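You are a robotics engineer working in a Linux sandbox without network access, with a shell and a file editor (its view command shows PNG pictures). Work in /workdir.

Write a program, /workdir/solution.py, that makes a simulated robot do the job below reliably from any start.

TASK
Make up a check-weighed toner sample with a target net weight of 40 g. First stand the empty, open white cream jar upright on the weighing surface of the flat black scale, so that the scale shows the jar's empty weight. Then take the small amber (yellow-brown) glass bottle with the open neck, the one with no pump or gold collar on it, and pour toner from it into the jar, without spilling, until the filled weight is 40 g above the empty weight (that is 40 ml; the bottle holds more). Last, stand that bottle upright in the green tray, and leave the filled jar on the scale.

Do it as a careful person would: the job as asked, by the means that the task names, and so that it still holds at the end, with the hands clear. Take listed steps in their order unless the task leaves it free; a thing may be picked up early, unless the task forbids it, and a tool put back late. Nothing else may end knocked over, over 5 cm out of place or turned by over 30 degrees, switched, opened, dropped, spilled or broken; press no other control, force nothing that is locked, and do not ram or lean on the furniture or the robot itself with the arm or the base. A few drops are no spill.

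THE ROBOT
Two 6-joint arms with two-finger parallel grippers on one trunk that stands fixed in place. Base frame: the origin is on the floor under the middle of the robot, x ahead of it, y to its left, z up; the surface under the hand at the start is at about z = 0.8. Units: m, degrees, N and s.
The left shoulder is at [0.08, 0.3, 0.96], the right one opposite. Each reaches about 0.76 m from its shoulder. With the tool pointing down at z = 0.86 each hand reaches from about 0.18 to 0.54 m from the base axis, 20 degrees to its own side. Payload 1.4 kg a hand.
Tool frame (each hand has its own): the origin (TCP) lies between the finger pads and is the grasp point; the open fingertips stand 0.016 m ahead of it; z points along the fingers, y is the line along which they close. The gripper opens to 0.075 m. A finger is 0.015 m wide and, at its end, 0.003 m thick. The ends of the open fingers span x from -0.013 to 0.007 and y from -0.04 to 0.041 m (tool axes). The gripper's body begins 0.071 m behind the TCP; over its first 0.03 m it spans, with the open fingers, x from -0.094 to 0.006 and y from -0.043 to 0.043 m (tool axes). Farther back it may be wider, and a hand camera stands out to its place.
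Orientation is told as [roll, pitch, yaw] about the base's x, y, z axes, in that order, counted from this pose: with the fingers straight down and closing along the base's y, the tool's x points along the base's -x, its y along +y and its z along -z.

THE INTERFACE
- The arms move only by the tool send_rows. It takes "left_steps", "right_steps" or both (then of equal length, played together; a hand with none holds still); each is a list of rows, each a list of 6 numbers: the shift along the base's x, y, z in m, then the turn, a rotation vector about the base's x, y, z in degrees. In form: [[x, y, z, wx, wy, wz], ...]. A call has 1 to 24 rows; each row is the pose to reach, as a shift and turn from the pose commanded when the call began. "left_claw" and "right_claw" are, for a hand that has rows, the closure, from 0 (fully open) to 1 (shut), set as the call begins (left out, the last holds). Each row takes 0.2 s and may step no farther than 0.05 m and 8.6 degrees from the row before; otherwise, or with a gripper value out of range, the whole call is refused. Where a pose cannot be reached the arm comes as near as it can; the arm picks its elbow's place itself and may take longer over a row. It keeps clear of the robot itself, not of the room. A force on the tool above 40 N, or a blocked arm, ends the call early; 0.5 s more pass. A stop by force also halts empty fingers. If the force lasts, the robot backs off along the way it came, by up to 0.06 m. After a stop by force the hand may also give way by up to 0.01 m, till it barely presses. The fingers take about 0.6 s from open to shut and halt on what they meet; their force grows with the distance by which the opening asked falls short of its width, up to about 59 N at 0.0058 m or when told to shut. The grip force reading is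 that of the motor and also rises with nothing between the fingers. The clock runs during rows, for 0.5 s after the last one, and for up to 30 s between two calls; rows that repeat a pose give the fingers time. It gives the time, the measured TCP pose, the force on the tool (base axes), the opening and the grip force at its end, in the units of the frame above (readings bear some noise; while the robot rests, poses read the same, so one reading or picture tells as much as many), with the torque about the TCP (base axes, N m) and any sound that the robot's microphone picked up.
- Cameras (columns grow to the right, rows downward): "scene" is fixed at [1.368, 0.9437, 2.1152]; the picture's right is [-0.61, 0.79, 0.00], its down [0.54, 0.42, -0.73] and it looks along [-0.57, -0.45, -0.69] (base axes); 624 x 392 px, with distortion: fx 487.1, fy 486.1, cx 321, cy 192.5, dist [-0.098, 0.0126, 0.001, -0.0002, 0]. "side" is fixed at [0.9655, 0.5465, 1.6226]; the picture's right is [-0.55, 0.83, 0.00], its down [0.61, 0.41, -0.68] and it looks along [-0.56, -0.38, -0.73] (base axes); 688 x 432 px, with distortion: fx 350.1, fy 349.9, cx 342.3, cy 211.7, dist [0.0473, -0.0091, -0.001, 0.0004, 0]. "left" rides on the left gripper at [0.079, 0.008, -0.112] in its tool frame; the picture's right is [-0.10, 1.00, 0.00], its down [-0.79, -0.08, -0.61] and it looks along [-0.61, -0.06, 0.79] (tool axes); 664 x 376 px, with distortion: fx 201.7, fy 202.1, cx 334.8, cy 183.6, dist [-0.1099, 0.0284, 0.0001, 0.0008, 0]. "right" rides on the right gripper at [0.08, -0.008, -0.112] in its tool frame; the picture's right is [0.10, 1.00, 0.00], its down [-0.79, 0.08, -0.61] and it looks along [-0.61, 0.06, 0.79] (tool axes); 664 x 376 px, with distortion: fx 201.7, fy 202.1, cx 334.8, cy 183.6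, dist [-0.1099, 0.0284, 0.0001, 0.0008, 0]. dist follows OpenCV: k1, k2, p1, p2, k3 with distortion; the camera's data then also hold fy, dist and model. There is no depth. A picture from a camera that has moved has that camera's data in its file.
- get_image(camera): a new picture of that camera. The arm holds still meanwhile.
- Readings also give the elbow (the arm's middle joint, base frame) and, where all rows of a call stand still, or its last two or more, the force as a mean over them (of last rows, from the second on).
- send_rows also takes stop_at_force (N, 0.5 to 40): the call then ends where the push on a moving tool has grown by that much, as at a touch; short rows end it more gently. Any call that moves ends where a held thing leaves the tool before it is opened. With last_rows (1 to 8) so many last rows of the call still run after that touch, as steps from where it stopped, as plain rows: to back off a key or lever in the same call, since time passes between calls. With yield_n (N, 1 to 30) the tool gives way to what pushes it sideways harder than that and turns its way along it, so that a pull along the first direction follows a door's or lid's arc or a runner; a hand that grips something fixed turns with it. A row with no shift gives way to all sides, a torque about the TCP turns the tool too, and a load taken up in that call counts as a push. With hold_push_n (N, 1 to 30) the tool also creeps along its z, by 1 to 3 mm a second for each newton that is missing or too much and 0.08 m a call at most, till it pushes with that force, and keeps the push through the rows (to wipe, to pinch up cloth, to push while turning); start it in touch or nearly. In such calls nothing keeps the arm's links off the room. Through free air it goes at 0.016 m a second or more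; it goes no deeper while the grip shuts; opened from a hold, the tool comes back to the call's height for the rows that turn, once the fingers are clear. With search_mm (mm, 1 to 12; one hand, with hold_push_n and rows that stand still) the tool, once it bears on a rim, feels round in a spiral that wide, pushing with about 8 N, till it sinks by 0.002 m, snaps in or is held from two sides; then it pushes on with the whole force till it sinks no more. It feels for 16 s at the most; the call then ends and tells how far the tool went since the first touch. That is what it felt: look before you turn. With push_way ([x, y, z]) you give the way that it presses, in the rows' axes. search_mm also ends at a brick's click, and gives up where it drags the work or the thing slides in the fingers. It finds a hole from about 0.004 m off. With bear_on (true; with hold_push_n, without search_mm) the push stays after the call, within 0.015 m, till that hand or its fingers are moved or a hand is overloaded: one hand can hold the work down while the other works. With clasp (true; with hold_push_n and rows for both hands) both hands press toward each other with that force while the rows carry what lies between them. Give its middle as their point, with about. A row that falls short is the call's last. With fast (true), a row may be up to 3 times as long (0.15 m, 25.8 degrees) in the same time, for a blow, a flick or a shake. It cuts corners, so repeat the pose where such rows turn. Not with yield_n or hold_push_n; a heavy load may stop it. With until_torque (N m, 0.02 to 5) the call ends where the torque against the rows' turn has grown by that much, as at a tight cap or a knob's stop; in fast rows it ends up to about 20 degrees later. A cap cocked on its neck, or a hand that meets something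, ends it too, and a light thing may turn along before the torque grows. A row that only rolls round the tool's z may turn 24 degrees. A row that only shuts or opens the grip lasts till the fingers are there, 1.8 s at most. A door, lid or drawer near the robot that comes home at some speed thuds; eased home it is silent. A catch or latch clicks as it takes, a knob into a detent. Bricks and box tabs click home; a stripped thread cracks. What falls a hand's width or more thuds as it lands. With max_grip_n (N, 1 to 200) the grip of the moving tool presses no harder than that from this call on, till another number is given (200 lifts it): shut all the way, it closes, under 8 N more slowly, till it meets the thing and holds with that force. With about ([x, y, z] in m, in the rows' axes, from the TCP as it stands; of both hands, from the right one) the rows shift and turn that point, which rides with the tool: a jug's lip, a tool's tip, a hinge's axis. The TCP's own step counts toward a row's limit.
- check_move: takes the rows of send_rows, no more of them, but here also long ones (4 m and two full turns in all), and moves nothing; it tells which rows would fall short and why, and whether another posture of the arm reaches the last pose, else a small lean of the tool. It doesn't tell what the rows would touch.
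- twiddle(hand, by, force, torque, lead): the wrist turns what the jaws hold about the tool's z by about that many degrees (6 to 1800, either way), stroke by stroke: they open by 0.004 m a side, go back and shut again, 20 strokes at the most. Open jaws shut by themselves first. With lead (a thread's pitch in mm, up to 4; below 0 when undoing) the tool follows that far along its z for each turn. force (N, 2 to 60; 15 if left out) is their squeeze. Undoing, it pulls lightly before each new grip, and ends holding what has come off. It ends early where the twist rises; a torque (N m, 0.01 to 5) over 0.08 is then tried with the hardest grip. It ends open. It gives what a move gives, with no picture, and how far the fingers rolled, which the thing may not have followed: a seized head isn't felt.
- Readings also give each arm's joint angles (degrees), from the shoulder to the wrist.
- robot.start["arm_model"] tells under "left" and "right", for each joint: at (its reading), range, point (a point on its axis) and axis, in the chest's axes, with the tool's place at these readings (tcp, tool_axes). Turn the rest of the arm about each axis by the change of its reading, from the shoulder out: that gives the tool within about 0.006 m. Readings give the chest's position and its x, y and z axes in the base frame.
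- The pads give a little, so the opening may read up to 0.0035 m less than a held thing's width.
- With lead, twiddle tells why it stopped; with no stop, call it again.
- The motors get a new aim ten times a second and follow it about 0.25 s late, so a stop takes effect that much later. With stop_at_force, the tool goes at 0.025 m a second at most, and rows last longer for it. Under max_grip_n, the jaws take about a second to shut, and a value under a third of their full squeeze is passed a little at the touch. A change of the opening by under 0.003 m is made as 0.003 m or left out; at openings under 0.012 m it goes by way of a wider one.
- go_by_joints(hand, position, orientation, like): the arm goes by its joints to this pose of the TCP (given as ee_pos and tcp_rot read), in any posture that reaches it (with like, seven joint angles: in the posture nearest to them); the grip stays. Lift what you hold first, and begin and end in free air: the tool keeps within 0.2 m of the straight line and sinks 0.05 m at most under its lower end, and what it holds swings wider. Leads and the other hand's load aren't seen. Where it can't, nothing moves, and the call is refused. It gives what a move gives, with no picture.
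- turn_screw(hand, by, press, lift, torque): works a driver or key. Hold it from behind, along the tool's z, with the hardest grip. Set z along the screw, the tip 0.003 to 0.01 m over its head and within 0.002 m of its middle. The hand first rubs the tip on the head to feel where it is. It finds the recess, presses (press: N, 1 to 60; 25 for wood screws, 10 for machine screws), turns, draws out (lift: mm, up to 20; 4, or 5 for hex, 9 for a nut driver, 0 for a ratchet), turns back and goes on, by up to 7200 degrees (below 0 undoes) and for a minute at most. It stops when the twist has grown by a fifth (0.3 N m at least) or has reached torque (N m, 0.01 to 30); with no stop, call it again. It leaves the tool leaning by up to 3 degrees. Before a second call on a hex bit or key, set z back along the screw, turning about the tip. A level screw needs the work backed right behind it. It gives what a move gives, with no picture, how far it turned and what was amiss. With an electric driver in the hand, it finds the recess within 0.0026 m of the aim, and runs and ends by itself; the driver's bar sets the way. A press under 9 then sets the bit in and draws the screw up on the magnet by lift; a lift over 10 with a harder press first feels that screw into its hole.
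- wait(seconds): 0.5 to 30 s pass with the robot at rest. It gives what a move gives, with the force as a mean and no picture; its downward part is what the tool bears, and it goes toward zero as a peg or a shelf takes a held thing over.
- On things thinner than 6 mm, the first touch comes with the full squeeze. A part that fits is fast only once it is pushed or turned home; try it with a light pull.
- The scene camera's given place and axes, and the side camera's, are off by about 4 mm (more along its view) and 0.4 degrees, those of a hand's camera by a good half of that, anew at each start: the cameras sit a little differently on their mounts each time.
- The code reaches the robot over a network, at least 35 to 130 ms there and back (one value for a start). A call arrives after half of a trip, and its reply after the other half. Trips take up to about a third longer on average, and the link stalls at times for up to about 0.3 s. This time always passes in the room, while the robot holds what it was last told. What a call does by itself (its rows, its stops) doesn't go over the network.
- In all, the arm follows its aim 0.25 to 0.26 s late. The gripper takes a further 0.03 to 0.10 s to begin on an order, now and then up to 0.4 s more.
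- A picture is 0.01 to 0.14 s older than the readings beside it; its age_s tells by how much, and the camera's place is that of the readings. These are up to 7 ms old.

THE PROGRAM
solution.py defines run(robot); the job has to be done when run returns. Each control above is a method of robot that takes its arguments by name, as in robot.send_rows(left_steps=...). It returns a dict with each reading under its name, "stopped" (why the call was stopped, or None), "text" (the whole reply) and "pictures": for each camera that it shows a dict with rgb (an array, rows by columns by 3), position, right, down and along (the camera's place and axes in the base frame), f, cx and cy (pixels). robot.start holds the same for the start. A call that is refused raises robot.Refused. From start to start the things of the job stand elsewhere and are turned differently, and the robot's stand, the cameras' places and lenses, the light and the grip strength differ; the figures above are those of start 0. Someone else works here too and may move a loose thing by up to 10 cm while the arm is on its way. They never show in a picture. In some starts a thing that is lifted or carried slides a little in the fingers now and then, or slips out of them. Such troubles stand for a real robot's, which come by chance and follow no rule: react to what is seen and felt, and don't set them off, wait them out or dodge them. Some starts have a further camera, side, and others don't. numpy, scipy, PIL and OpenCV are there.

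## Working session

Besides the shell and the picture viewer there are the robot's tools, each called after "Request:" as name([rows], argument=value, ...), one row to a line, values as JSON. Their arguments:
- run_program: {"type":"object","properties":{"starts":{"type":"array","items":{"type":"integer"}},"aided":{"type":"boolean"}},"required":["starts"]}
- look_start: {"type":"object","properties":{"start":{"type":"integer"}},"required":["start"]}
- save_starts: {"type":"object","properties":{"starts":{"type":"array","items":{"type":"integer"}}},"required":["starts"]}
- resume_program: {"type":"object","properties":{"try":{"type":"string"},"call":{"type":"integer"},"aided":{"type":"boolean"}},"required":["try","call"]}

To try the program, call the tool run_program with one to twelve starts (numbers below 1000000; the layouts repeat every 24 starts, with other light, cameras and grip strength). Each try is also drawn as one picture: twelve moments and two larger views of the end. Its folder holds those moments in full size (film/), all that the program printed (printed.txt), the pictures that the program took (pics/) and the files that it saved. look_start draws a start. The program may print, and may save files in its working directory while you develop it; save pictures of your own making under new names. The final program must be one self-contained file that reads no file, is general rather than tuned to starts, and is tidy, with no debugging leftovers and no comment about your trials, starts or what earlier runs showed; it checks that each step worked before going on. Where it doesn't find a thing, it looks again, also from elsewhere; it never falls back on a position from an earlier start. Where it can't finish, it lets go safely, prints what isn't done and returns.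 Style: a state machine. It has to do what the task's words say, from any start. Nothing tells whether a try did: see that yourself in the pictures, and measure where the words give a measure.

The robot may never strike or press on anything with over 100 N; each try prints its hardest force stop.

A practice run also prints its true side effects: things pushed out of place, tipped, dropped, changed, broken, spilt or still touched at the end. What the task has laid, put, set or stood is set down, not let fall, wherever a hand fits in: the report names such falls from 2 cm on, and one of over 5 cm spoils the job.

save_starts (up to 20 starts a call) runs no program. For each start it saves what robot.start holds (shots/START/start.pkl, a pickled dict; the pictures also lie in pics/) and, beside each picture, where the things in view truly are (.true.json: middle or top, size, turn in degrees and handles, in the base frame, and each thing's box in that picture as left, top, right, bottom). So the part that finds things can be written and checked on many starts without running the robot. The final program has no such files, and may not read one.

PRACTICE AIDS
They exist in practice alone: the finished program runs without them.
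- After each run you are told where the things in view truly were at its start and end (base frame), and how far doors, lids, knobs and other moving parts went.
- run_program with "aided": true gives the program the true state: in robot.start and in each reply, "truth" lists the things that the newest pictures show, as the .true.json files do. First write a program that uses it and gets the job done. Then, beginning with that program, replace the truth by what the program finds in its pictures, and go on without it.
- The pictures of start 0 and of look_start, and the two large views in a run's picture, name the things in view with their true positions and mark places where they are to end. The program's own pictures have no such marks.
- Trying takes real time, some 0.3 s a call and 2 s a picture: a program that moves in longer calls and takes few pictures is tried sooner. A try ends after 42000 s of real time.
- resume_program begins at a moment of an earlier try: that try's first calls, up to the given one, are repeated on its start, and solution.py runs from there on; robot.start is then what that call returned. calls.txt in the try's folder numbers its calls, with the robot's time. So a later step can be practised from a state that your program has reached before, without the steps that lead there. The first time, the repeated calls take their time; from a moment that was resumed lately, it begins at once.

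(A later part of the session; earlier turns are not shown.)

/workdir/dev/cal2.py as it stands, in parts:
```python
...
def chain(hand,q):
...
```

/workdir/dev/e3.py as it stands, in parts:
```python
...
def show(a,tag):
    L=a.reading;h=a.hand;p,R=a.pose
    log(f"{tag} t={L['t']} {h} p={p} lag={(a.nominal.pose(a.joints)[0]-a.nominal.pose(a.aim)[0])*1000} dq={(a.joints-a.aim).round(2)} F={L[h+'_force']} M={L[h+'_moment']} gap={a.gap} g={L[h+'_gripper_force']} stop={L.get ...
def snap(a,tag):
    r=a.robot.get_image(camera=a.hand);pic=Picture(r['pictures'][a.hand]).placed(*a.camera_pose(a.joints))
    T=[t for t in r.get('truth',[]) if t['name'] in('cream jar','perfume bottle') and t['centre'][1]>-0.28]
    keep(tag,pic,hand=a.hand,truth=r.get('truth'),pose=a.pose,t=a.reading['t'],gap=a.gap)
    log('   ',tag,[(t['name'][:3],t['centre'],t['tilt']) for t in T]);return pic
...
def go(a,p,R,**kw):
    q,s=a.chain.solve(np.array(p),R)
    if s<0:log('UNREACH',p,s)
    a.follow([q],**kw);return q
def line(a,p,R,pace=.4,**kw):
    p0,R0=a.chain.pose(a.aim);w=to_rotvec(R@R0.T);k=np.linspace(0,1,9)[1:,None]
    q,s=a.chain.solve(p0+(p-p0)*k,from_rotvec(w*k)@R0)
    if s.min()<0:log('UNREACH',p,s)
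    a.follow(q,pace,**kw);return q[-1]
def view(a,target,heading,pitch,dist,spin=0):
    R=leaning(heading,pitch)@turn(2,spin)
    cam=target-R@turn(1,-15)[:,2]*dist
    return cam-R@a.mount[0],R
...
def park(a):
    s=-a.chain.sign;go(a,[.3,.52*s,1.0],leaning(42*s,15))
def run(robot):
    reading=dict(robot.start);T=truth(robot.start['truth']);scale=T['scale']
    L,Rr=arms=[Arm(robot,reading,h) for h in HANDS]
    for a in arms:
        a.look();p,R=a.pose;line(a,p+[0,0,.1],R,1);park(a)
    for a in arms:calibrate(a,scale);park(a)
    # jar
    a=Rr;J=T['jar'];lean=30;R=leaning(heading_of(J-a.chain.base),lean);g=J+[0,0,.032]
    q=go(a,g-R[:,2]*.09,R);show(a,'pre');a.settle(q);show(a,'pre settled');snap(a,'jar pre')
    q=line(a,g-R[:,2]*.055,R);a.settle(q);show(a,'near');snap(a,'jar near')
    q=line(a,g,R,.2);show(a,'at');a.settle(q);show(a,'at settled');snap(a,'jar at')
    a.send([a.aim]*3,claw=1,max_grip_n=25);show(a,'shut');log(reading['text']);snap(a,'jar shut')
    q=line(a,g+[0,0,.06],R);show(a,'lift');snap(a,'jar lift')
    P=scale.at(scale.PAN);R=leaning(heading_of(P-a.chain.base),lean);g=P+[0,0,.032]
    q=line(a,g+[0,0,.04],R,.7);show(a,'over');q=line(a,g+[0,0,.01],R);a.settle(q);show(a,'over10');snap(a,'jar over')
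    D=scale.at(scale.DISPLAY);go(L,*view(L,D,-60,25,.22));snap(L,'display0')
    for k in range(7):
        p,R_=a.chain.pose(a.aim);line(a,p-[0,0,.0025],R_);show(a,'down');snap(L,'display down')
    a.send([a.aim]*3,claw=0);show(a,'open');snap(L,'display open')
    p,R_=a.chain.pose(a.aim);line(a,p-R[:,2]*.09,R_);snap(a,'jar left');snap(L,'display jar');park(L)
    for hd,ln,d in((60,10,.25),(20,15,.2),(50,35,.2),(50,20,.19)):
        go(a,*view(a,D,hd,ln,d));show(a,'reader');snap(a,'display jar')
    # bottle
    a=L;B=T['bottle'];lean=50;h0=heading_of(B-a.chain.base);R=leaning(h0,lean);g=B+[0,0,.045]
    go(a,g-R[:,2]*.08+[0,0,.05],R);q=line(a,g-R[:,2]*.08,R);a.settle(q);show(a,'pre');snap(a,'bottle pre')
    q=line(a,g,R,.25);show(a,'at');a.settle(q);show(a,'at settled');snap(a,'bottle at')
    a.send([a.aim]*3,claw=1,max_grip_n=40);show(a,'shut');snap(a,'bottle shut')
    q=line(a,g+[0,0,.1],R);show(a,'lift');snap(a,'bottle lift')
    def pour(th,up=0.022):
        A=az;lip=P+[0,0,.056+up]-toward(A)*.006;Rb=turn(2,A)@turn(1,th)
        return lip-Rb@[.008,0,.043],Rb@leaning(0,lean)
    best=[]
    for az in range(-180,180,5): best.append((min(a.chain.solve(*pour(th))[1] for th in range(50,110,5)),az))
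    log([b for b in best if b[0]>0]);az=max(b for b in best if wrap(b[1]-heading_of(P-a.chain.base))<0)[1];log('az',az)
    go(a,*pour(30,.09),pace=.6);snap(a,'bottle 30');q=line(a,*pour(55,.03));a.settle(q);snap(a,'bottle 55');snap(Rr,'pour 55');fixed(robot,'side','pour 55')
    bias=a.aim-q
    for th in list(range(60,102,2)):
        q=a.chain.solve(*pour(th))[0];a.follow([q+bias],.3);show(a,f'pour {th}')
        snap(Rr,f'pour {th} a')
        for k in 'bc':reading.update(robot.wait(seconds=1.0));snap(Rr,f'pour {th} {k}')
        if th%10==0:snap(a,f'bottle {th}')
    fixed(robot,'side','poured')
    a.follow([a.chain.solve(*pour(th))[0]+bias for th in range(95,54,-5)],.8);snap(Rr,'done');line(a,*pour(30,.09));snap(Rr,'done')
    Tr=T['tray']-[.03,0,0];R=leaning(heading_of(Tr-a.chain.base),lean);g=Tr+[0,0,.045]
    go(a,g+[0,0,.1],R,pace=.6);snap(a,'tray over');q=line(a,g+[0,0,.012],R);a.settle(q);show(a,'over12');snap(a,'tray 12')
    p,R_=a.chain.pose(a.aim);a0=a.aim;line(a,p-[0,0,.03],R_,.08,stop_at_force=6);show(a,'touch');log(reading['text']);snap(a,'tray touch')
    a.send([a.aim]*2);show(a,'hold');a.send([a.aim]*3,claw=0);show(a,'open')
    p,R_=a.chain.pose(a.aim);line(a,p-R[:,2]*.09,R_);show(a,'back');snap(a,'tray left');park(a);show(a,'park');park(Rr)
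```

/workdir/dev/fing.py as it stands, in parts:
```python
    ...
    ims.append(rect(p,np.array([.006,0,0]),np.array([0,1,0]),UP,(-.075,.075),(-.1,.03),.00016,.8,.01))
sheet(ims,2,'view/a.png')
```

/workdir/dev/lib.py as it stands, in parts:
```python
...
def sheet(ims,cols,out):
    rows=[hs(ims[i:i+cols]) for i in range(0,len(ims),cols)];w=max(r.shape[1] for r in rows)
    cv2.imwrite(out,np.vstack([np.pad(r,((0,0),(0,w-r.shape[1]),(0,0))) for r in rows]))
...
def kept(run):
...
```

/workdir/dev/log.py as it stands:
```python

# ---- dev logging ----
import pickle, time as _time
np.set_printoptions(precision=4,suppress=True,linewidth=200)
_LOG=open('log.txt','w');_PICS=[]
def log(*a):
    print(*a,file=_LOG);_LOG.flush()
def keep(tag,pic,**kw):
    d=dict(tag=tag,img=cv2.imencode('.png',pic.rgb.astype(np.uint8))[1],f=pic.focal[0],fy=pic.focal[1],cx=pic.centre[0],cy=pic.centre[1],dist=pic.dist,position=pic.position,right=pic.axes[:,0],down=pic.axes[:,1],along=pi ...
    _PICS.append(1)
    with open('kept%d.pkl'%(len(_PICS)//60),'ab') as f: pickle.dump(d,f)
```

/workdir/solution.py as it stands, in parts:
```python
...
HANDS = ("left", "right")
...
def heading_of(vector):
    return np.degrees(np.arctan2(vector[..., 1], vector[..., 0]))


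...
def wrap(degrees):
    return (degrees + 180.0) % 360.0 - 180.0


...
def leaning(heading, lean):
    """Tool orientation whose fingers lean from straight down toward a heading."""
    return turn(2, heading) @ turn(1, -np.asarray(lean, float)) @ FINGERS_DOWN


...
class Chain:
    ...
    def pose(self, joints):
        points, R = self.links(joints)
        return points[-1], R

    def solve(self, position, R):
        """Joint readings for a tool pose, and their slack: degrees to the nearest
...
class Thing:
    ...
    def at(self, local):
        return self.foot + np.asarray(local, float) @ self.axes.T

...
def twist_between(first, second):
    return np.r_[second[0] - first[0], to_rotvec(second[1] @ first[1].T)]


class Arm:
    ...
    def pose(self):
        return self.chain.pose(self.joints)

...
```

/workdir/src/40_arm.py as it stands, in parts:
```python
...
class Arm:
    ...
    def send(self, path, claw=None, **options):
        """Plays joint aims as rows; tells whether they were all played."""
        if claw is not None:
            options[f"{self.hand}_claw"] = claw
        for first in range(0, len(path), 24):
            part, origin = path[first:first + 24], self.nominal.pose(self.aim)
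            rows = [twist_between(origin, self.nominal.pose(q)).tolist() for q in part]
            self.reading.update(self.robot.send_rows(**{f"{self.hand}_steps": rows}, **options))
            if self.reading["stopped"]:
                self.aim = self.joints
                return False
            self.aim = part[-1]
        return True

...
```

```bash
cd /workdir; ls runs/006_start13 | head -20; grep -v "pour [6-9]" runs/006_start13/log.txt | cut -c1-260
```

```text
calls.txt
film
film.png
kept0.pkl
kept1.pkl
log.txt
pics
printed.txt
solution.py
left True 0.2017734417082641 [ -0.   -0.1  -0.1  -2.8  -0.6   1.3 -12.1   4.8  -2.9   0.2  -0.1   0.1   0.   -0.   -0. ]
left True 0.9057886110763511 [ -0.3  -0.3  -0.2  -3.   -0.8   0.9 -14.6   2.9  -4.7   0.8   0.8   0.2  -0.1   0.   -0. ]
left True 0.8354782035998162 [ -0.4  -0.2  -0.1  -3.2  -0.8   0.7 -16.1   2.   -4.4   0.9   1.4  -0.   -0.2  -0.   -0.1]
left True 0.961297081854501 [ -0.5  -0.2  -0.1  -3.2  -0.8   0.6 -16.9   1.2  -4.3   0.8   1.3  -0.1  -0.1  -0.   -0. ]
skip
left True 1.3989034459167582 [ -0.6  -0.2  -0.1  -3.2  -0.8   0.5 -16.6   0.4  -3.8   1.6   1.3   0.1  -0.1   0.   -0. ]
left True 1.3798435591845686 [ -0.7  -0.3  -0.   -3.2  -0.8   0.5 -16.5  -0.5  -3.6   2.1   1.5   0.4  -0.1   0.   -0. ]
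skip
right True 0.05962665345854695 [-0.7  0.3  0.2  3.5 -0.6  2.7 12.4 -0.9 -3.3 -0.2 -0.   0.2  0.   0.   0. ]
right True 0.41653900922038395 [-0.4  0.2  0.2  3.8 -0.6  3.  13.2 -1.7 -3.2 -1.4  0.6  0.7 -0.  -0.1  0. ]
right True 0.5681447804624241 [-0.4  0.2  0.3  3.7 -0.6  3.  13.7 -2.4 -3.1 -1.4  0.5  0.5 -0.  -0.1  0. ]
skip
right True 0.5750522941669225 [-0.4  0.1  0.3  3.8 -0.6  3.  14.3 -2.2 -3.4 -1.2  0.7  0.4 -0.1 -0.1  0. ]
right True 3.1747790630222212 [-0.6  0.3  0.3  3.8 -0.7  2.9 12.8 -1.7 -3.1 -1.3  0.8  0.6 -0.1 -0.1 -0. ]
pre t=57.0 right p=[ 0.3076 -0.2392  0.9103] lag=[ 0.1099 -0.5702  0.2408] dq=[-0.17  0.28 -0.35  0.4  -0.01  0.2 ] F=[4.2, 1.0, 1.8] M=[0.03, 0.06, -0.07] gap=0.075 g=0.1 stop=None
pre settled t=57.0 right p=[ 0.3076 -0.2392  0.9103] lag=[ 0.1099 -0.5702  0.2408] dq=[-0.17  0.28 -0.35  0.4  -0.01  0.2 ] F=[4.2, 1.0, 1.8] M=[0.03, 0.06, -0.07] gap=0.075 g=0.1 stop=None
    jar pre [('cre', [0.351, -0.227, 0.828], 0), ('per', [0.336, 0.263, 0.844], 0)]
near t=61.6 right p=[ 0.3247 -0.2339  0.8797] lag=[-0.6388 -1.2134 -2.07  ] dq=[-0.19  0.3   0.14 -0.05 -0.02 -0.18] F=[1.9, 0.4, -0.3] M=[-0.01, 0.0, -0.01] gap=0.075 g=0.0 stop=None
    jar near [('cre', [0.351, -0.227, 0.828], 0), ('per', [0.336, 0.263, 0.844], 0)]
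at t=64.2 right p=[ 0.352  -0.2272  0.8336] lag=[ 0.9907 -0.2441  1.6934] dq=[-0.06 -0.26 -0.1   0.07  0.04 -0.1 ] F=[-1.0, -0.3, 1.9] M=[0.02, 0.05, 0.02] gap=0.075 g=0.0 stop=None
at settled t=65.0 right p=[ 0.3515 -0.2272  0.8322] lag=[ 1.4913 -0.4835  1.8803] dq=[-0.11 -0.19 -0.23  0.15  0.06 -0.14] F=[-0.9, -0.9, 1.5] M=[-0.04, 0.01, 0.05] gap=0.075 g=0.1 stop=None
    jar at [('cre', [0.351, -0.227, 0.828], 0), ('per', [0.336, 0.263, 0.844], 0)]
shut t=66.6 right p=[ 0.3516 -0.2272  0.8321] lag=[ 1.5913 -0.4835  1.7803] dq=[-0.17 -0.21 -0.14 -0.02 -0.02 -0.09] F=[-2.7, -0.5, 1.2] M=[-0.01, -0.02, 0.04] gap=0.0665 g=21.3 stop=None
t: 66.6
left_ee_pos: [0.3097, 0.5115, 0.9984]
left_tcp_rot: [0.9, -11.0, 40.8]
left_force: [2.1, 1.5, 0.8]
left_mean force: [2.87, 1.03, 0.46]
left_moment: [-0.01, -0.04, 0.06]
left_finger_gap: 0.075
left_gripper_force: 0.0
left_joint angles: [-39.8, 11.7, 0.0, 86.6, 70.7, 91.1, 0.9]
left_elbow: [0.1159, 0.3469, 1.2192]
right_ee_pos: [0.3558, -0.2219, 0.8438]
right_tcp_rot: [-2.6, -34.3, 19.0]
right_force: [-2.7, -0.5, 1.2]
right_mean force: [-1.42, -0.74, 0.84]
right_moment: [-0.01, -0.02, 0.04]
right_finger_gap: 0.0665
right_gripper_force: 21.3
right_joint angles: [15.6, -2.4, 0.0, 144.6, 3.4, 90.7, -2.9]
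right_elbow: [0.069, -0.2981, 1.2239]
right joints allow a turn about the tool's z of: [130.0, -120.0]
chest position: [-0.0002, 0.0002, 0.96]
chest axes: [[1.0, 0.0, 0.0], [0.0, 1.0, 0.0], [0.0, 0.0, 1.0]]
    jar shut [('cre', [0.352, -0.228, 0.828], 0), ('per', [0.336, 0.263, 0.844], 0)]
lift t=68.4 right p=[ 0.3478 -0.2289  0.8861] lag=[-3.0536 -1.9882 -6.1774] dq=[-0.23  0.55  0.65 -0.18 -0.08 -0.13] F=[0.3, -0.6, -2.6] M=[-0.01, -0.05, 0.01] gap=0.0665 g=21.3 stop=None
    jar lift [('cre', [0.348, -0.23, 0.881], 1), ('per', [0.336, 0.263, 0.844], 0)]
over t=71.6 right p=[0.4296 0.0311 0.8903] lag=[-0.2475 -3.5168  0.3225] dq=[-0.35 -0.73  1.13 -0.57 -0.21  0.1 ] F=[-4.2, -5.0, -1.4] M=[0.03, -0.07, -0.07] gap=0.0665 g=22.2 stop=None
over10 t=73.7 right p=[0.4302 0.035  0.8607] lag=[ 1.1671 -0.9619  4.7152] dq=[-0.17 -0.63  0.08  0.09  0.03  0.14] F=[0.3, 0.3, 2.1] M=[-0.04, 0.03, 0.0] gap=0.0665 g=21.4 stop=None
    jar over [('cre', [0.429, 0.031, 0.854], 1), ('per', [0.336, 0.263, 0.844], 0)]
    display0 [('cre', [0.429, 0.031, 0.854], 1), ('per', [0.336, 0.263, 0.844], 0)]
down t=78.1 right p=[0.4302 0.035  0.8604] lag=[ 1.1521 -0.9764  6.9184] dq=[-0.17 -0.8  -0.17  0.51  0.03  0.14] F=[0.6, -0.3, 1.9] M=[-0.05, 0.0, -0.03] gap=0.0665 g=21.7 stop=None
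    display down [('cre', [0.429, 0.031, 0.854], 1), ('per', [0.336, 0.263, 0.844], 0)]
down t=79.3 right p=[0.4302 0.035  0.8604] lag=[ 1.1372 -0.9909  9.4218] dq=[-0.17 -1.   -0.45  0.99  0.03  0.14] F=[-0.4, 0.5, 0.9] M=[-0.02, 0.06, 0.03] gap=0.0665 g=21.3 stop=None
    display down [('cre', [0.429, 0.031, 0.854], 1), ('per', [0.336, 0.263, 0.844], 0)]
down t=80.6 right p=[0.4302 0.035  0.8604] lag=[ 1.1223 -1.0053 11.9251] dq=[-0.17 -1.2  -0.72  1.47  0.03  0.14] F=[1.2, -0.4, 2.1] M=[-0.04, 0.05, 0.0] gap=0.0665 g=21.4 stop=None
    display down [('cre', [0.429, 0.031, 0.854], 1), ('per', [0.336, 0.263, 0.844], 0)]
down t=81.8 right p=[0.4302 0.035  0.8604] lag=[ 1.1075 -1.0197 14.4286] dq=[-0.17 -1.41 -0.99  1.94  0.03  0.14] F=[0.7, 0.2, 2.1] M=[-0.03, 0.0, -0.01] gap=0.0665 g=21.4 stop=None
    display down [('cre', [0.429, 0.031, 0.854], 1), ('per', [0.336, 0.263, 0.844], 0)]
down t=83.0 right p=[0.4304 0.0354 0.859 ] lag=[ 1.2927 -0.634  15.5321] dq=[-0.15 -1.42 -1.23  2.2   0.04  0.15] F=[0.3, -0.3, 1.1] M=[-0.02, 0.04, -0.02] gap=0.0665 g=21.7 stop=None
    display down [('cre', [0.43, 0.032, 0.852], 1), ('per', [0.336, 0.263, 0.844], 0)]
down t=84.2 right p=[0.4304 0.0353 0.859 ] lag=[ 1.278  -0.7483 18.0357] dq=[-0.16 -1.65 -1.46  2.66  0.04  0.14] F=[-0.1, -0.1, 1.5] M=[-0.01, 0.05, -0.02] gap=0.0665 g=21.7 stop=None
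    display down [('cre', [0.43, 0.032, 0.852], 1), ('per', [0.336, 0.263, 0.844], 0)]
down t=85.4 right p=[0.4304 0.0353 0.859 ] lag=[ 1.2633 -0.7626 20.5393] dq=[-0.16 -1.87 -1.71  3.13  0.04  0.14] F=[-0.7, -0.2, 1.7] M=[-0.05, 0.04, 0.03] gap=0.0665 g=21.1 stop=None
    display down [('cre', [0.43, 0.032, 0.852], 1), ('per', [0.336, 0.263, 0.844], 0)]
open t=86.8 right p=[0.4304 0.0354 0.859 ] lag=[ 1.2633 -0.6626 20.5393] dq=[-0.15 -1.87 -1.72  3.12 -0.03 -0.1 ] F=[0.0, -0.5, 1.2] M=[-0.02, 0.13, -0.03] gap=0.075 g=0.0 stop=None
    display open [('cre', [0.43, 0.03, 0.846], 0), ('per', [0.336, 0.263, 0.844], 0)]
    jar left [('cre', [0.43, 0.03, 0.846], 0), ('per', [0.336, 0.263, 0.844], 0)]
    display jar [('cre', [0.43, 0.03, 0.846], 0), ('per', [0.336, 0.263, 0.844], 0)]
reader t=94.3 right p=[0.3161 0.0192 0.9659] lag=[ 1.0861 -3.8087 17.1139] dq=[-0.38 -0.63 -2.91  3.24  0.09 -0.09] F=[-5.7, -7.5, -4.9] M=[0.08, -0.04, -0.01] gap=0.075 g=0.1 stop=None
    display jar [('cre', [0.43, 0.03, 0.846], 0), ('per', [0.336, 0.263, 0.844], 0)]
reader t=96.5 right p=[0.329  0.0355 0.9224] lag=[ 0.1586  0.0551 18.0683] dq=[-0.21 -0.61 -3.16  3.49 -0.63 -0.5 ] F=[2.0, 2.5, 1.2] M=[-0.03, 0.07, 0.04] gap=0.075 g=0.1 stop=None
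    display jar [('cre', [0.43, 0.03, 0.846], 0), ('per', [0.336, 0.263, 0.844], 0)]
reader t=98.7 right p=[0.306  0.0121 0.9138] lag=[ 1.5945 -0.4099 12.5105] dq=[-0.15 -0.4  -2.89  3.96  0.16  0.02] F=[3.0, 4.6, 0.4] M=[-0.01, 0.1, -0.05] gap=0.075 g=0.1 stop=None
    display jar [('cre', [0.43, 0.03, 0.846], 0), ('per', [0.336, 0.263, 0.844], 0)]
reader t=100.4 right p=[0.3223 0.0325 0.9131] lag=[-0.1212 -1.5165 16.8606] dq=[-0.05 -1.47 -1.67  2.62  0.1  -0.18] F=[-3.9, -3.5, -0.7] M=[0.06, 0.0, 0.03] gap=0.075 g=0.0 stop=None
    display jar [('cre', [0.43, 0.03, 0.846], 0), ('per', [0.336, 0.263, 0.844], 0)]
pre t=108.0 left p=[0.3579 0.3076 0.8775] lag=[122.1547  34.4068  14.9519] dq=[-15.07  37.64 -16.7  -24.7   -6.96  -5.18] F=[2.8, 2.0, 0.4] M=[-0.14, -0.03, -0.06] gap=0.075 g=0.1 stop=None
    bottle pre [('cre', [0.43, 0.03, 0.846], 0), ('per', [0.335, 0.262, 0.844], 0)]
at t=111.2 left p=[0.4408 0.3025 0.8478] lag=[104.7171  36.5247   2.3234] dq=[ -8.51  22.39 -23.33   1.81  -2.45  -0.53] F=[-4.4, 1.1, 0.8] M=[0.02, 0.09, -0.04] gap=0.075 g=0.0 stop=None
at settled t=114.2 left p=[0.4084 0.2921 0.836 ] lag=[108.4055  36.4205   3.2392] dq=[-11.98  24.73 -22.1   -2.76  -4.9   -2.9 ] F=[2.9, 0.5, 0.1] M=[-0.04, 0.08, -0.02] gap=0.075 g=0.0 stop=None
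    bottle at [('cre', [0.43, 0.03, 0.846], 0), ('per', [0.335, 0.262, 0.844], 0)]
shut t=117.6 left p=[0.4072 0.2919 0.8353] lag=[107.1055  36.3205   2.5392] dq=[-12.01  24.67 -21.94  -2.65  -5.02  -2.92] F=[3.6, -0.2, -1.5] M=[-0.01, 0.04, -0.02] gap=0.0 g=11.1 stop=None
    bottle shut [('cre', [0.43, 0.03, 0.846], 0), ('per', [0.335, 0.262, 0.844], 0)]
lift t=120.2 left p=[0.4417 0.2988 0.9431] lag=[105.5984  33.1093  -2.4463] dq=[ -7.84  26.27 -18.58  -6.92  -2.06  -0.34] F=[-4.0, 0.7, -2.3] M=[0.0, -0.09, -0.02] gap=0.0 g=10.5 stop=None
    bottle lift [('cre', [0.43, 0.03, 0.846], 0), ('per', [0.335, 0.262, 0.844], 0)]
[(np.float64(1.967744733402327), -150), (np.float64(6.967401060943928), -145), (np.float64(11.967129014848368), -140), (np.float64(12.535133147647429), -135), (np.float64(8.978459420300624), -130), (np.float64(6.499614301850642), 60), (np.float64(12.5355077214
az -135
UNREACH [0.4543 0.0589 0.9308] -22.435676627144247
    bottle 30 [('cre', [0.43, 0.03, 0.846], 0), ('per', [0.335, 0.262, 0.844], 0)]
UNREACH [0.4623 0.067  0.8859] [-12.369   -7.3485  -3.2038   0.4639   3.8107   6.9176   9.8331  12.589 ]
    bottle 55 [('cre', [0.43, 0.03, 0.846], 0), ('per', [0.335, 0.262, 0.844], 0)]
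    pour 55 [('cre', [0.43, 0.03, 0.846], 0), ('per', [0.335, 0.262, 0.844], 0)]
    bottle 60 [('cre', [0.43, 0.03, 0.846], 0), ('per', [0.335, 0.262, 0.844], 0)]
    bottle 70 [('cre', [0.43, 0.03, 0.846], 0), ('per', [0.335, 0.262, 0.844], 0)]
    bottle 80 [('cre', [0.43, 0.03, 0.846], 0), ('per', [0.335, 0.262, 0.844], 0)]
    bottle 90 [('cre', [0.43, 0.03, 0.846], 0), ('per', [0.335, 0.262, 0.844], 0)]
pour 100 t=222.0 left p=[0.5323 0.1629 0.924 ] lag=[ 95.9519 143.1609  38.7283] dq=[-28.44 -27.97  29.61 -45.01 -28.68  16.84] F=[3.1, -1.3, -0.9] M=[-0.04, 0.07, -0.01] gap=0.0 g=10.9 stop=None
    pour 100 a [('cre', [0.43, 0.03, 0.846], 0), ('per', [0.335, 0.262, 0.844], 0)]
    pour 100 b [('cre', [0.43, 0.03, 0.846], 0), ('per', [0.335, 0.262, 0.844], 0)]
    pour 100 c [('cre', [0.43, 0.03, 0.846], 0), ('per', [0.335, 0.262, 0.844], 0)]
    bottle 100 [('cre', [0.43, 0.03, 0.846], 0), ('per', [0.335, 0.262, 0.844], 0)]
    done [('cre', [0.43, 0.03, 0.846], 0), ('per', [0.335, 0.262, 0.844], 0)]
UNREACH [0.4543 0.0589 0.9308] [  6.2241   3.9485   1.427   -1.3852  -4.5681  -8.2844 -12.9715 -22.4357]
    done [('cre', [0.43, 0.03, 0.846], 0), ('per', [0.335, 0.262, 0.844], 0)]
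    tray over [('cre', [0.43, 0.03, 0.846], 0), ('per', [0.335, 0.262, 0.844], 0)]
over12 t=242.6 left p=[0.6798 0.1522 0.8489] lag=[ 60.8312 121.5819 -14.4839] dq=[-11.3   -0.46   7.92 -12.48  13.62  40.57] F=[-1.8, 0.1, -0.8] M=[-0.01, -0.1, 0.11] gap=0.0 g=10.9 stop=None
    tray 12 [('cre', [0.43, 0.03, 0.846], 0), ('per', [0.335, 0.262, 0.844], 0)]
touch t=243.6 left p=[0.6796 0.1507 0.8487] lag=[0. 0. 0.] dq=[0. 0. 0. 0. 0. 0.] F=[-0.1, 0.1, 0.1] M=[0.01, 0.0, 0.0] gap=0.0 g=10.9 stop=stopped in row 2 (left hand): the force on the tool changed by as much as was asked; the commanded pose now lies on the 
t: 243.6
left_ee_pos: [0.6839, 0.149, 0.8396]
left_tcp_rot: [-25.8, -41.4, 34.2]
left_force: [-0.1, 0.1, 0.1]
left_moment: [0.01, 0.0, 0.0]
left_finger_gap: 0.0
left_gripper_force: 10.9
left_joint angles: [13.6, 58.9, 0.0, 59.8, 14.4, 98.6, 34.2]
left_elbow: [0.299, 0.2419, 1.0972]
right_ee_pos: [0.3192, 0.0486, 0.9233]
right_tcp_rot: [-1.9, -24.8, 53.8]
right_force: [0.2, -0.6, 0.3]
right_moment: [-0.02, 0.0, -0.04]
right_finger_gap: 0.075
right_gripper_force: 0.1
right_joint angles: [54.1, 23.4, 0.0, 90.1, 41.7, 92.0, 0.2]
right_elbow: [0.1329, -0.199, 1.202]
left joints allow a turn about the tool's z of: [70.0, -80.0]
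chest position: [-0.0002, 0.0002, 0.96]
chest axes: [[1.0, 0.0, 0.0], [0.0, 1.0, 0.0], [0.0, 0.0, 1.0]]
stopped in row 2 (left hand): the force on the tool changed by as much as was asked; the commanded pose now lies on the row's line, as far along as the tool got
    tray touch [('cre', [0.43, 0.03, 0.846], 0), ('per', [0.335, 0.262, 0.844], 0)]
hold t=244.7 left p=[0.6805 0.1499 0.8498] lag=[ 0.9 -0.8  1. ] dq=[ 0.06 -0.05  0.1  -0.43  0.02 -0.08] F=[2.0, 0.3, 0.3] M=[0.02, 0.06, 0.03] gap=0.0 g=11.2 stop=None
open t=246.2 left p=[0.6829 0.1479 0.8539] lag=[ 3.5 -2.8  4.9] dq=[ 0.04 -0.23  0.14 -1.29 -0.5  -0.08] F=[1.6, 0.0, 0.1] M=[-0.07, -0.06, -0.04] gap=0.0747 g=0.1 stop=None
back t=248.4 left p=[0.614  0.1673 0.9012] lag=[-0.0994 -4.6852 -5.4309] dq=[ 0.44  0.56  0.42 -1.05 -0.02  0.23] F=[7.5, -2.1, -0.4] M=[0.03, 0.02, 0.08] gap=0.0747 g=0.0 stop=None
    tray left [('cre', [0.43, 0.03, 0.846], 0), ('per', [0.335, 0.262, 0.844], 0)]
park t=252.0 left p=[0.3029 0.5174 0.9963] lag=[ 2.7891 -2.5119 -3.7572] dq=[ 0.43 -0.1   0.98 -1.02 -0.35  0.29] F=[4.8, 2.5, 1.4] M=[0.0, 0.01, 0.06] gap=0.0747 g=0.0 stop=None
```

View /workdir/runs/006_start13/film.png

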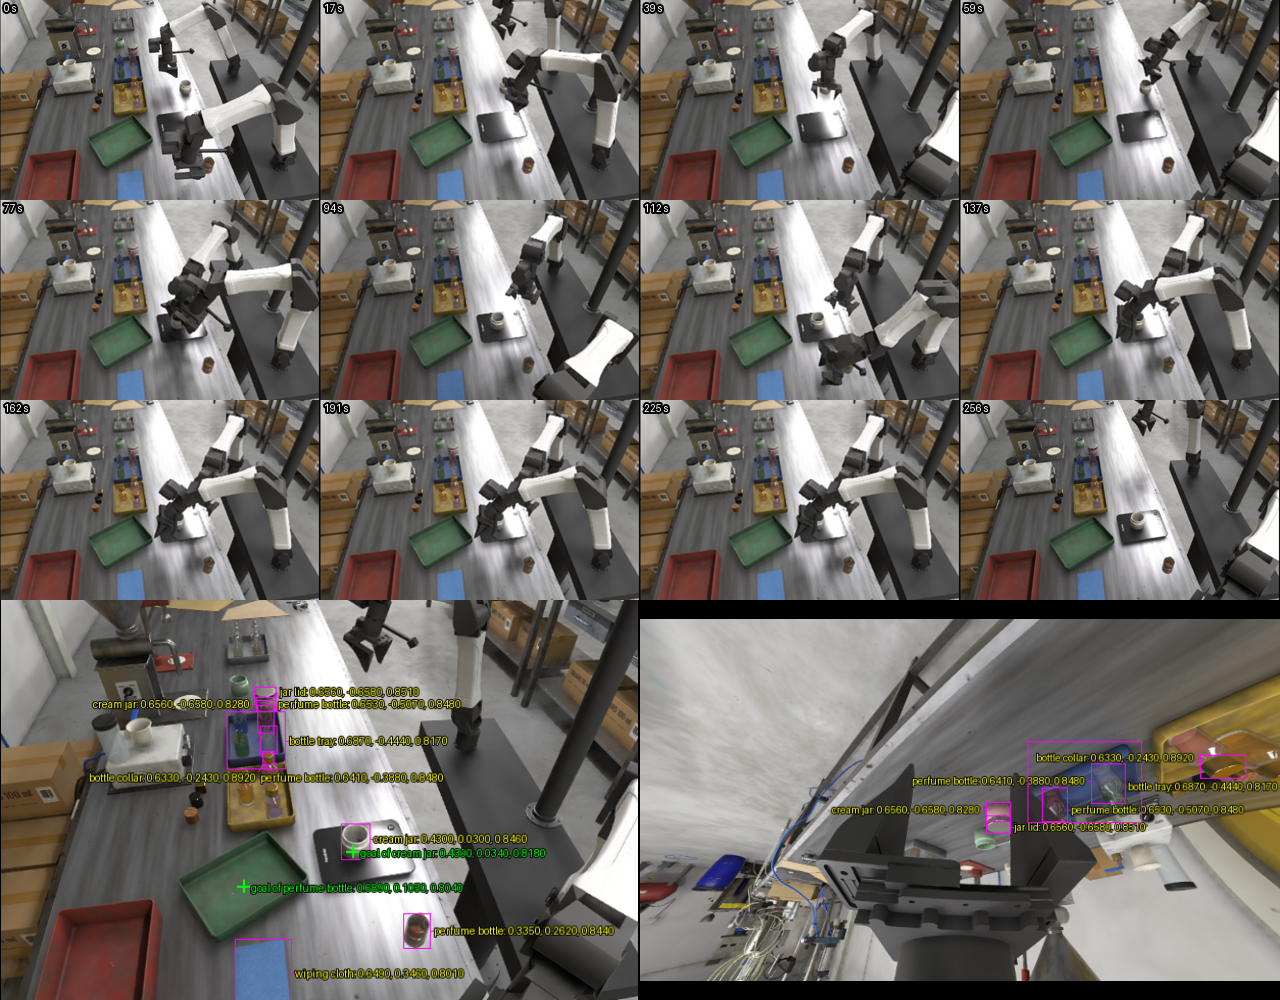

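```bash
cd /workdir && sed -n 55,115p runs/006_start13/calls.txt | cut -c1-250; ls runs/006_start13/pics | head; du -sh runs/006_start13/*
```

```text
55 79.4 s get_image
56 80.6 s send_rows
57 80.6 s get_image
58 81.8 s send_rows
59 81.8 s get_image
60 83.0 s send_rows
61 83.0 s get_image
62 84.2 s send_rows
63 84.3 s get_image
64 85.4 s send_rows
65 85.5 s get_image
66 86.8 s send_rows
67 86.9 s get_image
68 89.1 s send_rows
69 89.1 s get_image
70 89.2 s get_image
71 92.5 s send_rows
72 94.3 s send_rows
73 94.3 s get_image
74 96.5 s send_rows
75 96.5 s get_image
76 98.7 s send_rows
77 98.8 s get_image
78 100.4 s send_rows
79 100.4 s get_image
80 103.3 s send_rows
81 105.0 s send_rows
82 105.8 s send_rows
83 106.5 s send_rows
84 107.3 s send_rows
85 108.0 s send_rows
86 108.1 s get_image
87 111.2 s send_rows
88 112.0 s send_rows
89 112.7 s send_rows
90 113.5 s send_rows
91 114.2 s send_rows
92 114.3 s get_image
93 117.6 s send_rows
94 117.7 s get_image
95 120.2 s send_rows
96 120.3 s get_image
97 124.9 s send_rows
98 125.7 s send_rows
99 125.7 s get_image
100 128.7 s send_rows
101 129.4 s send_rows
102 130.2 s send_rows
103 130.9 s send_rows
104 131.7 s send_rows
105 131.7 s get_image
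106 131.8 s get_image
107 131.9 s get_image
108 133.4 s send_rows
109 133.5 s get_image
110 135.1 s wait
111 135.1 s get_image
112 136.7 s wait
113 136.7 s get_image
114 136.8 s get_image
115 137.9 s send_rows
000_left.json
000_left.png
000_right.json
000_right.png
000_scene.json
000_scene.png
000_side.json
000_side.png
001_left.json
001_left.png
8.0K	runs/006_start13/calls.txt
3.5M	runs/006_start13/film
1.6M	runs/006_start13/film.png
21M	runs/006_start13/kept0.pkl
21M	runs/006_start13/kept1.pkl
28K	runs/006_start13/log.txt
44M	runs/006_start13/pics
0	runs/006_start13/printed.txt
28K	runs/006_start13/solution.py
```

```bash
cd /workdir && python3 - <<'E'
s=open('dev/e3.py').read()
open('dev/ehelp.py','w').write(s[:s.index('def run(robot)')])
E
cat > dev/e4.py <<'E'
def brief(r): return {k:v for k,v in r.items() if not k.startswith(('left_','right_','chest','pictures','truth','text','arm_model'))}
def run(robot):
    reading=dict(robot.start)
    L,Rr=arms=[Arm(robot,reading,h) for h in HANDS]
    print(L.joints,Rr.joints)
    print(brief(robot.check_move(right_steps=[[0,0,-.005,0,0,0],[0,0,-.01,0,0,0]])))
    r=robot.send_rows(right_steps=[[0,0,-.005,0,0,0]]);print(brief(r),r['text'][-300:]);reading.update(r)
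    park(L);print(brief(reading))
    print(brief(robot.check_move(right_steps=[[0,0,-.005,0,0,0],[0,0,-.01,0,0,0]])))
    a=L;B=np.array([.336,.263,.8]);R=leaning(heading_of(B-a.chain.base),50);g=B+[0,0,.045]
    for p in (g-R[:,2]*.08+[0,0,.05],g):
        q,s=a.chain.solve(p,R);print(q,s)
        o=a.nominal.pose(a.joints);Q=np.linspace(a.joints,q,13)[1:];print(Q.round(0))
        r=robot.check_move(left_steps=[twist_between(o,a.nominal.pose(x)).tolist() for x in Q]);print(r['text'])
E
cat src/*.py dev/log.py dev/ehelp.py dev/e4.py > solution.py
```

```text
(no output)
```

Request:
resume_program(try="006_start13", call=54, aided=true)

```text
start 13: the program ran to its end; ended at 84 s after 6 calls; force stops 0; side effects: open jar is still touched; picture: runs/007_start13/film.png
truly, at the start (base frame, m): cream jar middle [0.351, -0.227, 0.828], turned 142.0 degrees; check scale pan top [0.43, 0.034, 0.818], turned -85.0 degrees; perfume bottle middle [0.336, 0.263, 0.844], turned -121.0 degrees; green pass tray top [0.696, 0.096, 0.804], turned 32.0 degrees; bottle collar middle [0.633, -0.243, 0.892], turned -114.0 degrees; crimped bottle middle [0.633, -0.243, 0.851], turned -114.0 degrees; perfume bottle middle [0.641, -0.388, 0.848], turned 78.0 degrees; wiping cloth middle [0.649, 0.346, 0.801], its own corners [[0.685, 0.45, 0.801], [0.684, 0.449, 0.803], [0.699, 0.252, 0.803], [0.702, 0.251, 0.801]], 54% lying open; check scale middle [0.412, 0.033, 0.809], turned -85.0 degrees; check scale tare button middle [0.331, -0.03, 0.819], slid to -0.0 (shut 0.0, open 0.002); bottle collar middle [0.621, -0.114, 0.892], turned -167.0 degrees; crimped bottle middle [0.621, -0.114, 0.851], turned -167.0 degrees; collar tray middle [0.662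, -0.175, 0.817], turned -85.0 degrees; bottle collar middle [0.697, -0.172, 0.892], turned -9.0 degrees; crimped bottle middle [0.697, -0.172, 0.851], turned -9.0 degrees; perfume bottle middle [0.653, -0.507, 0.848], turned 58.0 degrees
truly, at the end (base frame, m): cream jar middle [0.429, 0.031, 0.854], turned 171.0 degrees; check scale pan top [0.43, 0.034, 0.818], turned -85.0 degrees; perfume bottle middle [0.336, 0.263, 0.844], turned -121.0 degrees; green pass tray top [0.696, 0.096, 0.804], turned 32.0 degrees; check scale middle [0.412, 0.033, 0.809], turned -85.0 degrees; check scale tare button middle [0.331, -0.03, 0.819], slid to -0.0 (shut 0.0, open 0.002); crimped bottle middle [0.621, -0.114, 0.851], turned -167.0 degrees; bottle collar middle [0.621, -0.114, 0.892], turned -167.0 degrees; pass tray middle [0.696, 0.096, 0.817], turned 32.0 degrees; collar tray middle [0.662, -0.175, 0.817], turned -85.0 degrees; crimped bottle middle [0.697, -0.172, 0.851], turned -9.0 degrees; bottle collar middle [0.697, -0.172, 0.892], turned -9.0 degrees; crimped bottle middle [0.633, -0.243, 0.851], turned -114.0 degrees; bottle collar middle [0.633, -0.243, 0.892], turned -114.0 degrees; wiping cloth middle [0.649, 0.346, 0.801], its own corners [[0.685, 0.45, 0.801], [0.684, 0.449, 0.803], [0.699, 0.252, 0.803], [0.702, 0.251, 0.801]], 54% lying open; spare bottle cap middle [0.838, -0.119, 0.815], turned -135.0 degrees
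truly, parts that move: check scale tare button slides from 0 (shut) to 2 (open) mm: -0 at the start, -0 to -0 on the way, -0 at the end
[ 25.556   11.0914 102.198   48.019   85.5126 -11.8728] [43.9449 34.3898 88.2725 22.7533 90.7972 -2.7648]
{'stopped': None, 'right hand would fall short': 'row 1, 2 (row 1: the arm would meet the other arm; short by 0.005 m and 0.0 degrees; no clear posture reaches the last pose from here; it does with the tool turned by [-2.0, 14.0, 6.0] degrees about the base axes)'}
{'stopped': None, 't': 80.1, 'right hand out of reach, approached as far as the arm can': 'row 1 (row 1: the arm would meet the other arm; short by 0.005 m and 0.0 degrees)', "right joints allow a turn about the tool's z of": [120.0, 0.0]} hand out of reach, approached as far as the arm can: row 1 (row 1: the arm would meet the other arm; short by 0.005 m and 0.0 degrees)
right joints allow a turn about the tool's z of: [120.0, 0.0]
chest position: [-0.0002, 0.0002, 0.96]
chest axes: [[1.0, 0.0, 0.0], [0.0, 1.0, 0.0], [0.0, 0.0, 1.0]]
{'stopped': None, 't': 83.5, "right joints allow a turn about the tool's z of": [120.0, 0.0], 'right hand out of reach, approached as far as the arm can': 'row 1 (row 1: the arm would meet the other arm; short by 0.005 m and 0.0 degrees)', "left joints allow a turn about the tool's z of": [120.0, -120.0]}
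{'stopped': None, 'every row is in reach': ''}
[  7.6354 -52.8411 153.1636  29.6775  90.       0.    ] 21.8363710483315
[[-39.   3.  97.  63.  89.  -1.]
 [-35.  -2. 102.  60.  89.  -1.]
 [-30.  -7. 108.  57.  89.  -1.]
 [-26. -12. 113.  54.  90.  -1.]
 [-22. -17. 118.  51.  90.  -1.]
 [-18. -23. 123.  48.  90.  -1.]
 [-13. -28. 128.  45.  90.  -1.]
 [ -9. -33. 133.  42.  90.  -1.]
 [ -5. -38. 138.  39.  90.  -0.]
 [ -1. -43. 143.  36.  90.  -0.]
 [  3. -48. 148.  33.  90.  -0.]
 [  8. -53. 153.  30.  90.   0.]]
left hand would fall short: row 11, 12 (row 11: the arm would meet the robot's body; short by 0.01 m and 3.0 degrees; no clear posture reaches the last pose from here; it does with the tool turned by [-5.0, 11.0, -8.0] degrees about the base axes)
[  7.6354 -16.2078 165.6079 -19.4001  90.       0.    ] 9.392093846593752
[[-39.   6.  98.  59.  89.  -1.]
 [-35.   4. 105.  52.  89.  -1.]
 [-30.   2. 111.  44.  89.  -1.]
 [-26.  -0. 117.  37.  90.  -1.]
 [-22.  -2. 123.  30.  90.  -1.]
 [-18.  -4. 129.  23.  90.  -1.]
 [-13.  -6. 135.  16.  90.  -1.]
 [ -9.  -8. 141.   9.  90.  -1.]
 [ -5. -10. 147.   2.  90.  -0.]
 [ -1. -12. 153.  -5.  90.  -0.]
 [  3. -14. 160. -12.  90.  -0.]
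 [  8. -16. 166. -19.  90.   0.]]
every row is in reach
```

```bash
cd /workdir
cat > dev/show.py <<'E'
from lib import *
import re
K=kept(sys.argv[1]);pat=re.compile(sys.argv[2]);cols=int(sys.argv[3]) if len(sys.argv)>3 else 2
ims=[]
for i,d in enumerate(K):
    if pat.search(d['tag']) or pat.fullmatch(str(i)):
        im=cv2.imdecode(d['img'],1)[:,:,::-1].copy();cv2.putText(im,f"{i} {d['tag']}",(5,15),0,.5,(0,255,255));ims.append(im)
sheet(ims[:12],cols,'view/a.png')
E
python3 dev/show.py 006_start13 'jar (pre|near|at|lift)|display jar' 3
```

```text
(no output)
```

View /workdir/view/a.png

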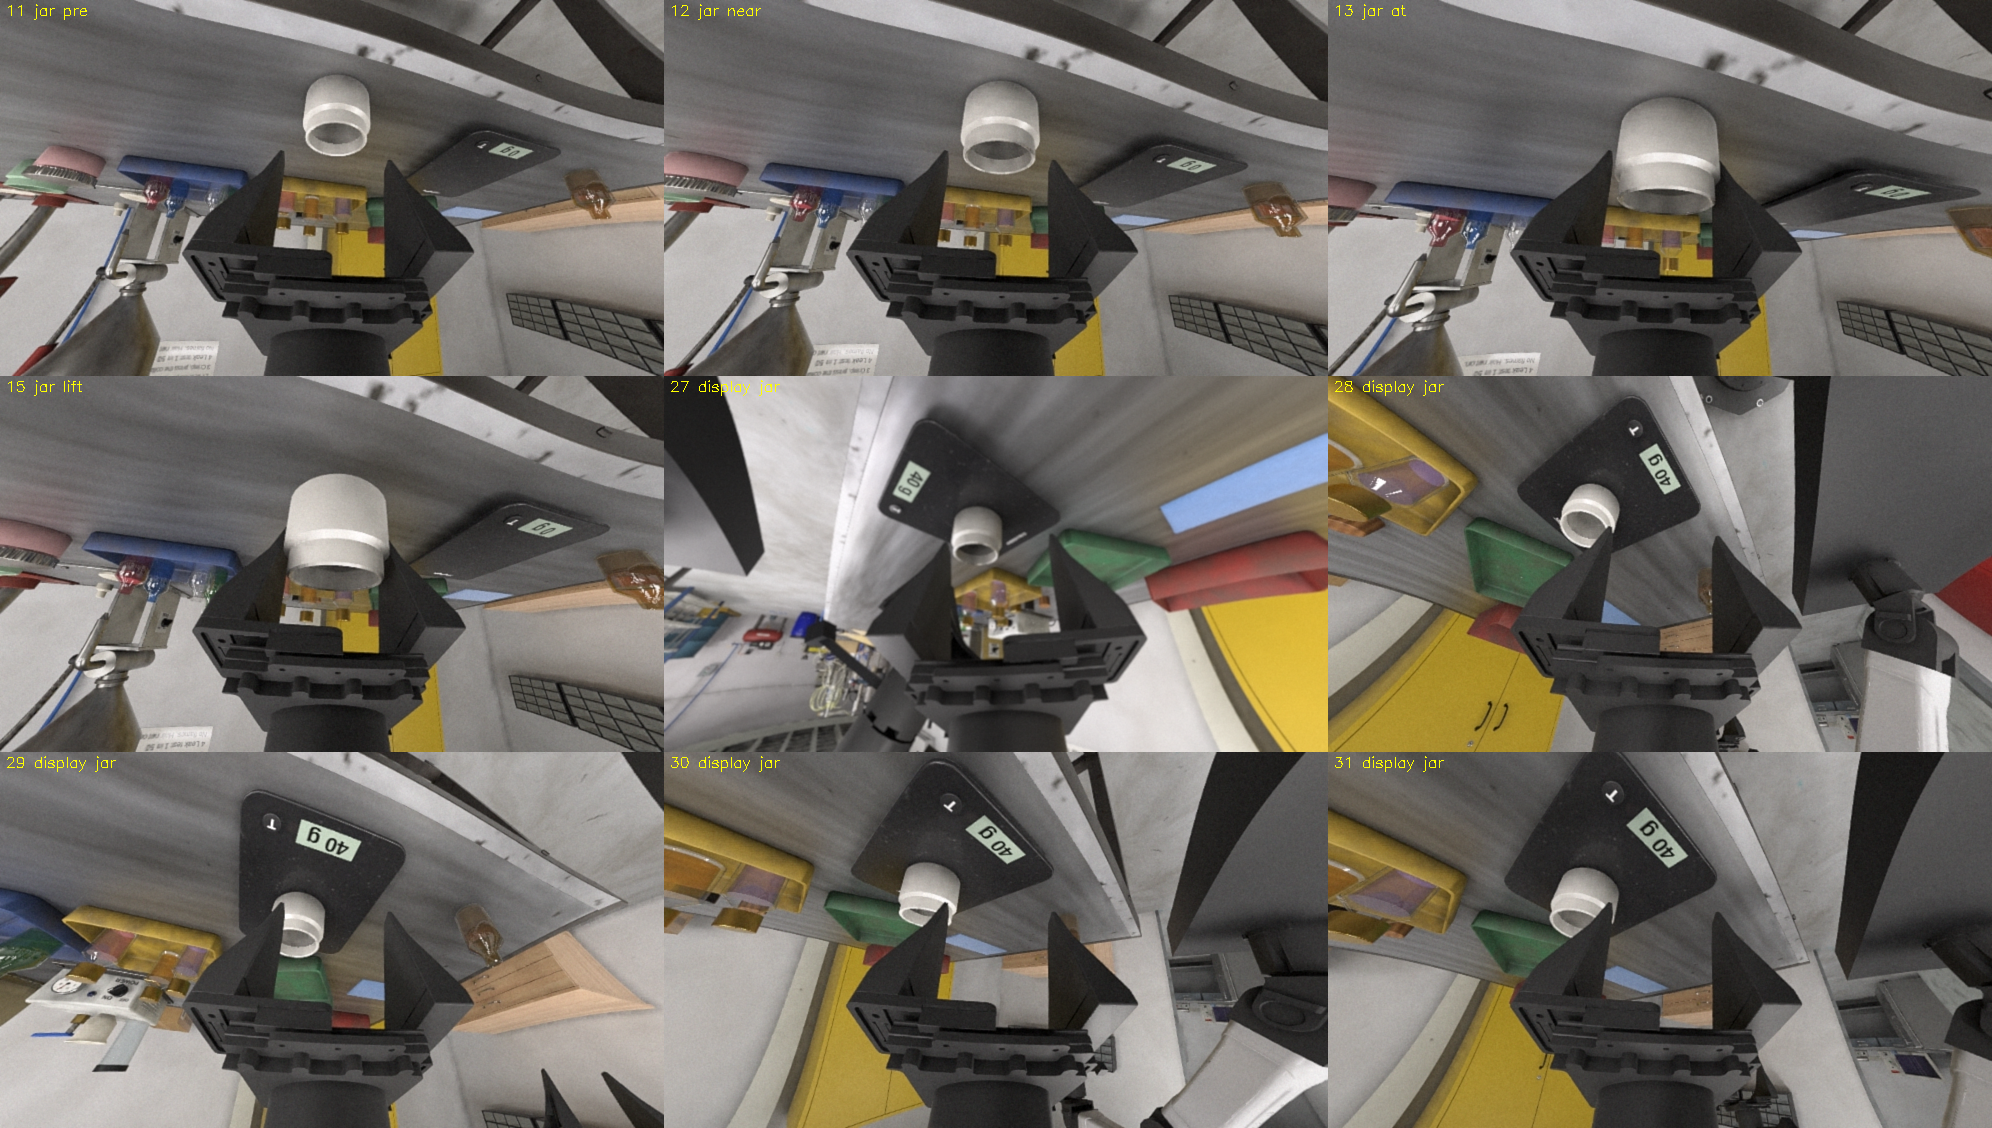

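```bash
cd /workdir && python3 - <<'E'
s=open('src/40_arm.py').read()
s=s.replace("""            self.reading.update(self.robot.send_rows(**{f"{self.hand}_steps": rows}, **options))
            if self.reading["stopped"]:
""","""            reply = self.robot.send_rows(**{f"{self.hand}_steps": rows}, **options)
            self.reading.update(reply)
            if reply["stopped"] or any("out of reach" in key for key in reply):
                log('SHORT',reply['stopped'],[(k,v) for k,v in reply.items() if 'reach' in k])  #DEV
""")
open('src/40_arm.py','w').write(s)
s=open('dev/e3.py').read()
s=s[s.index('def run(robot)'):]
a=s.index("    D=scale.at(scale.DISPLAY);go(L");b=s.index("    # bottle")
s=s[:a]+'''    D=scale.at(scale.DISPLAY)
    for k in range(9):
        p,R_=a.chain.pose(a.aim);line(a,p-[0,0,.0025],R_);show(a,'down');snap(a,'down')
    a.send([a.aim]*3,claw=0);show(a,'open')
    p,R_=a.chain.pose(a.aim);line(a,p-R[:,2]*.09,R_);snap(a,'jar left')
    go(a,*view(a,D+[0,-.1,0],20,15,.22));show(a,'reader');snap(a,'display jar')
'''+s[b:]
s=s.replace("wrap(b[1]-heading_of(P-a.chain.base))<0","wrap(b[1]-heading_of(P-a.chain.base))>0").replace("range(50,110,5)","range(30,110,5)")
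s=s.replace("range(60,102,2)","range(62,110,2)").replace("if th%10==0:snap(a,f'bottle {th}')","if th%6==0:snap(a,f'bottle {th}')")
open('dev/e5.py','w').write(s)
E
cat src/*.py dev/log.py dev/ehelp.py dev/e5.py > solution.py; python3 -c "
from PIL import ImageFont,features;print(features.check('freetype2'));f=ImageFont.load_default(40);print(f,f.getname())"
```

```text
True
<PIL.ImageFont.FreeTypeFont object at 0x7fcfd49297f0> ('Aileron', 'Regular')
```

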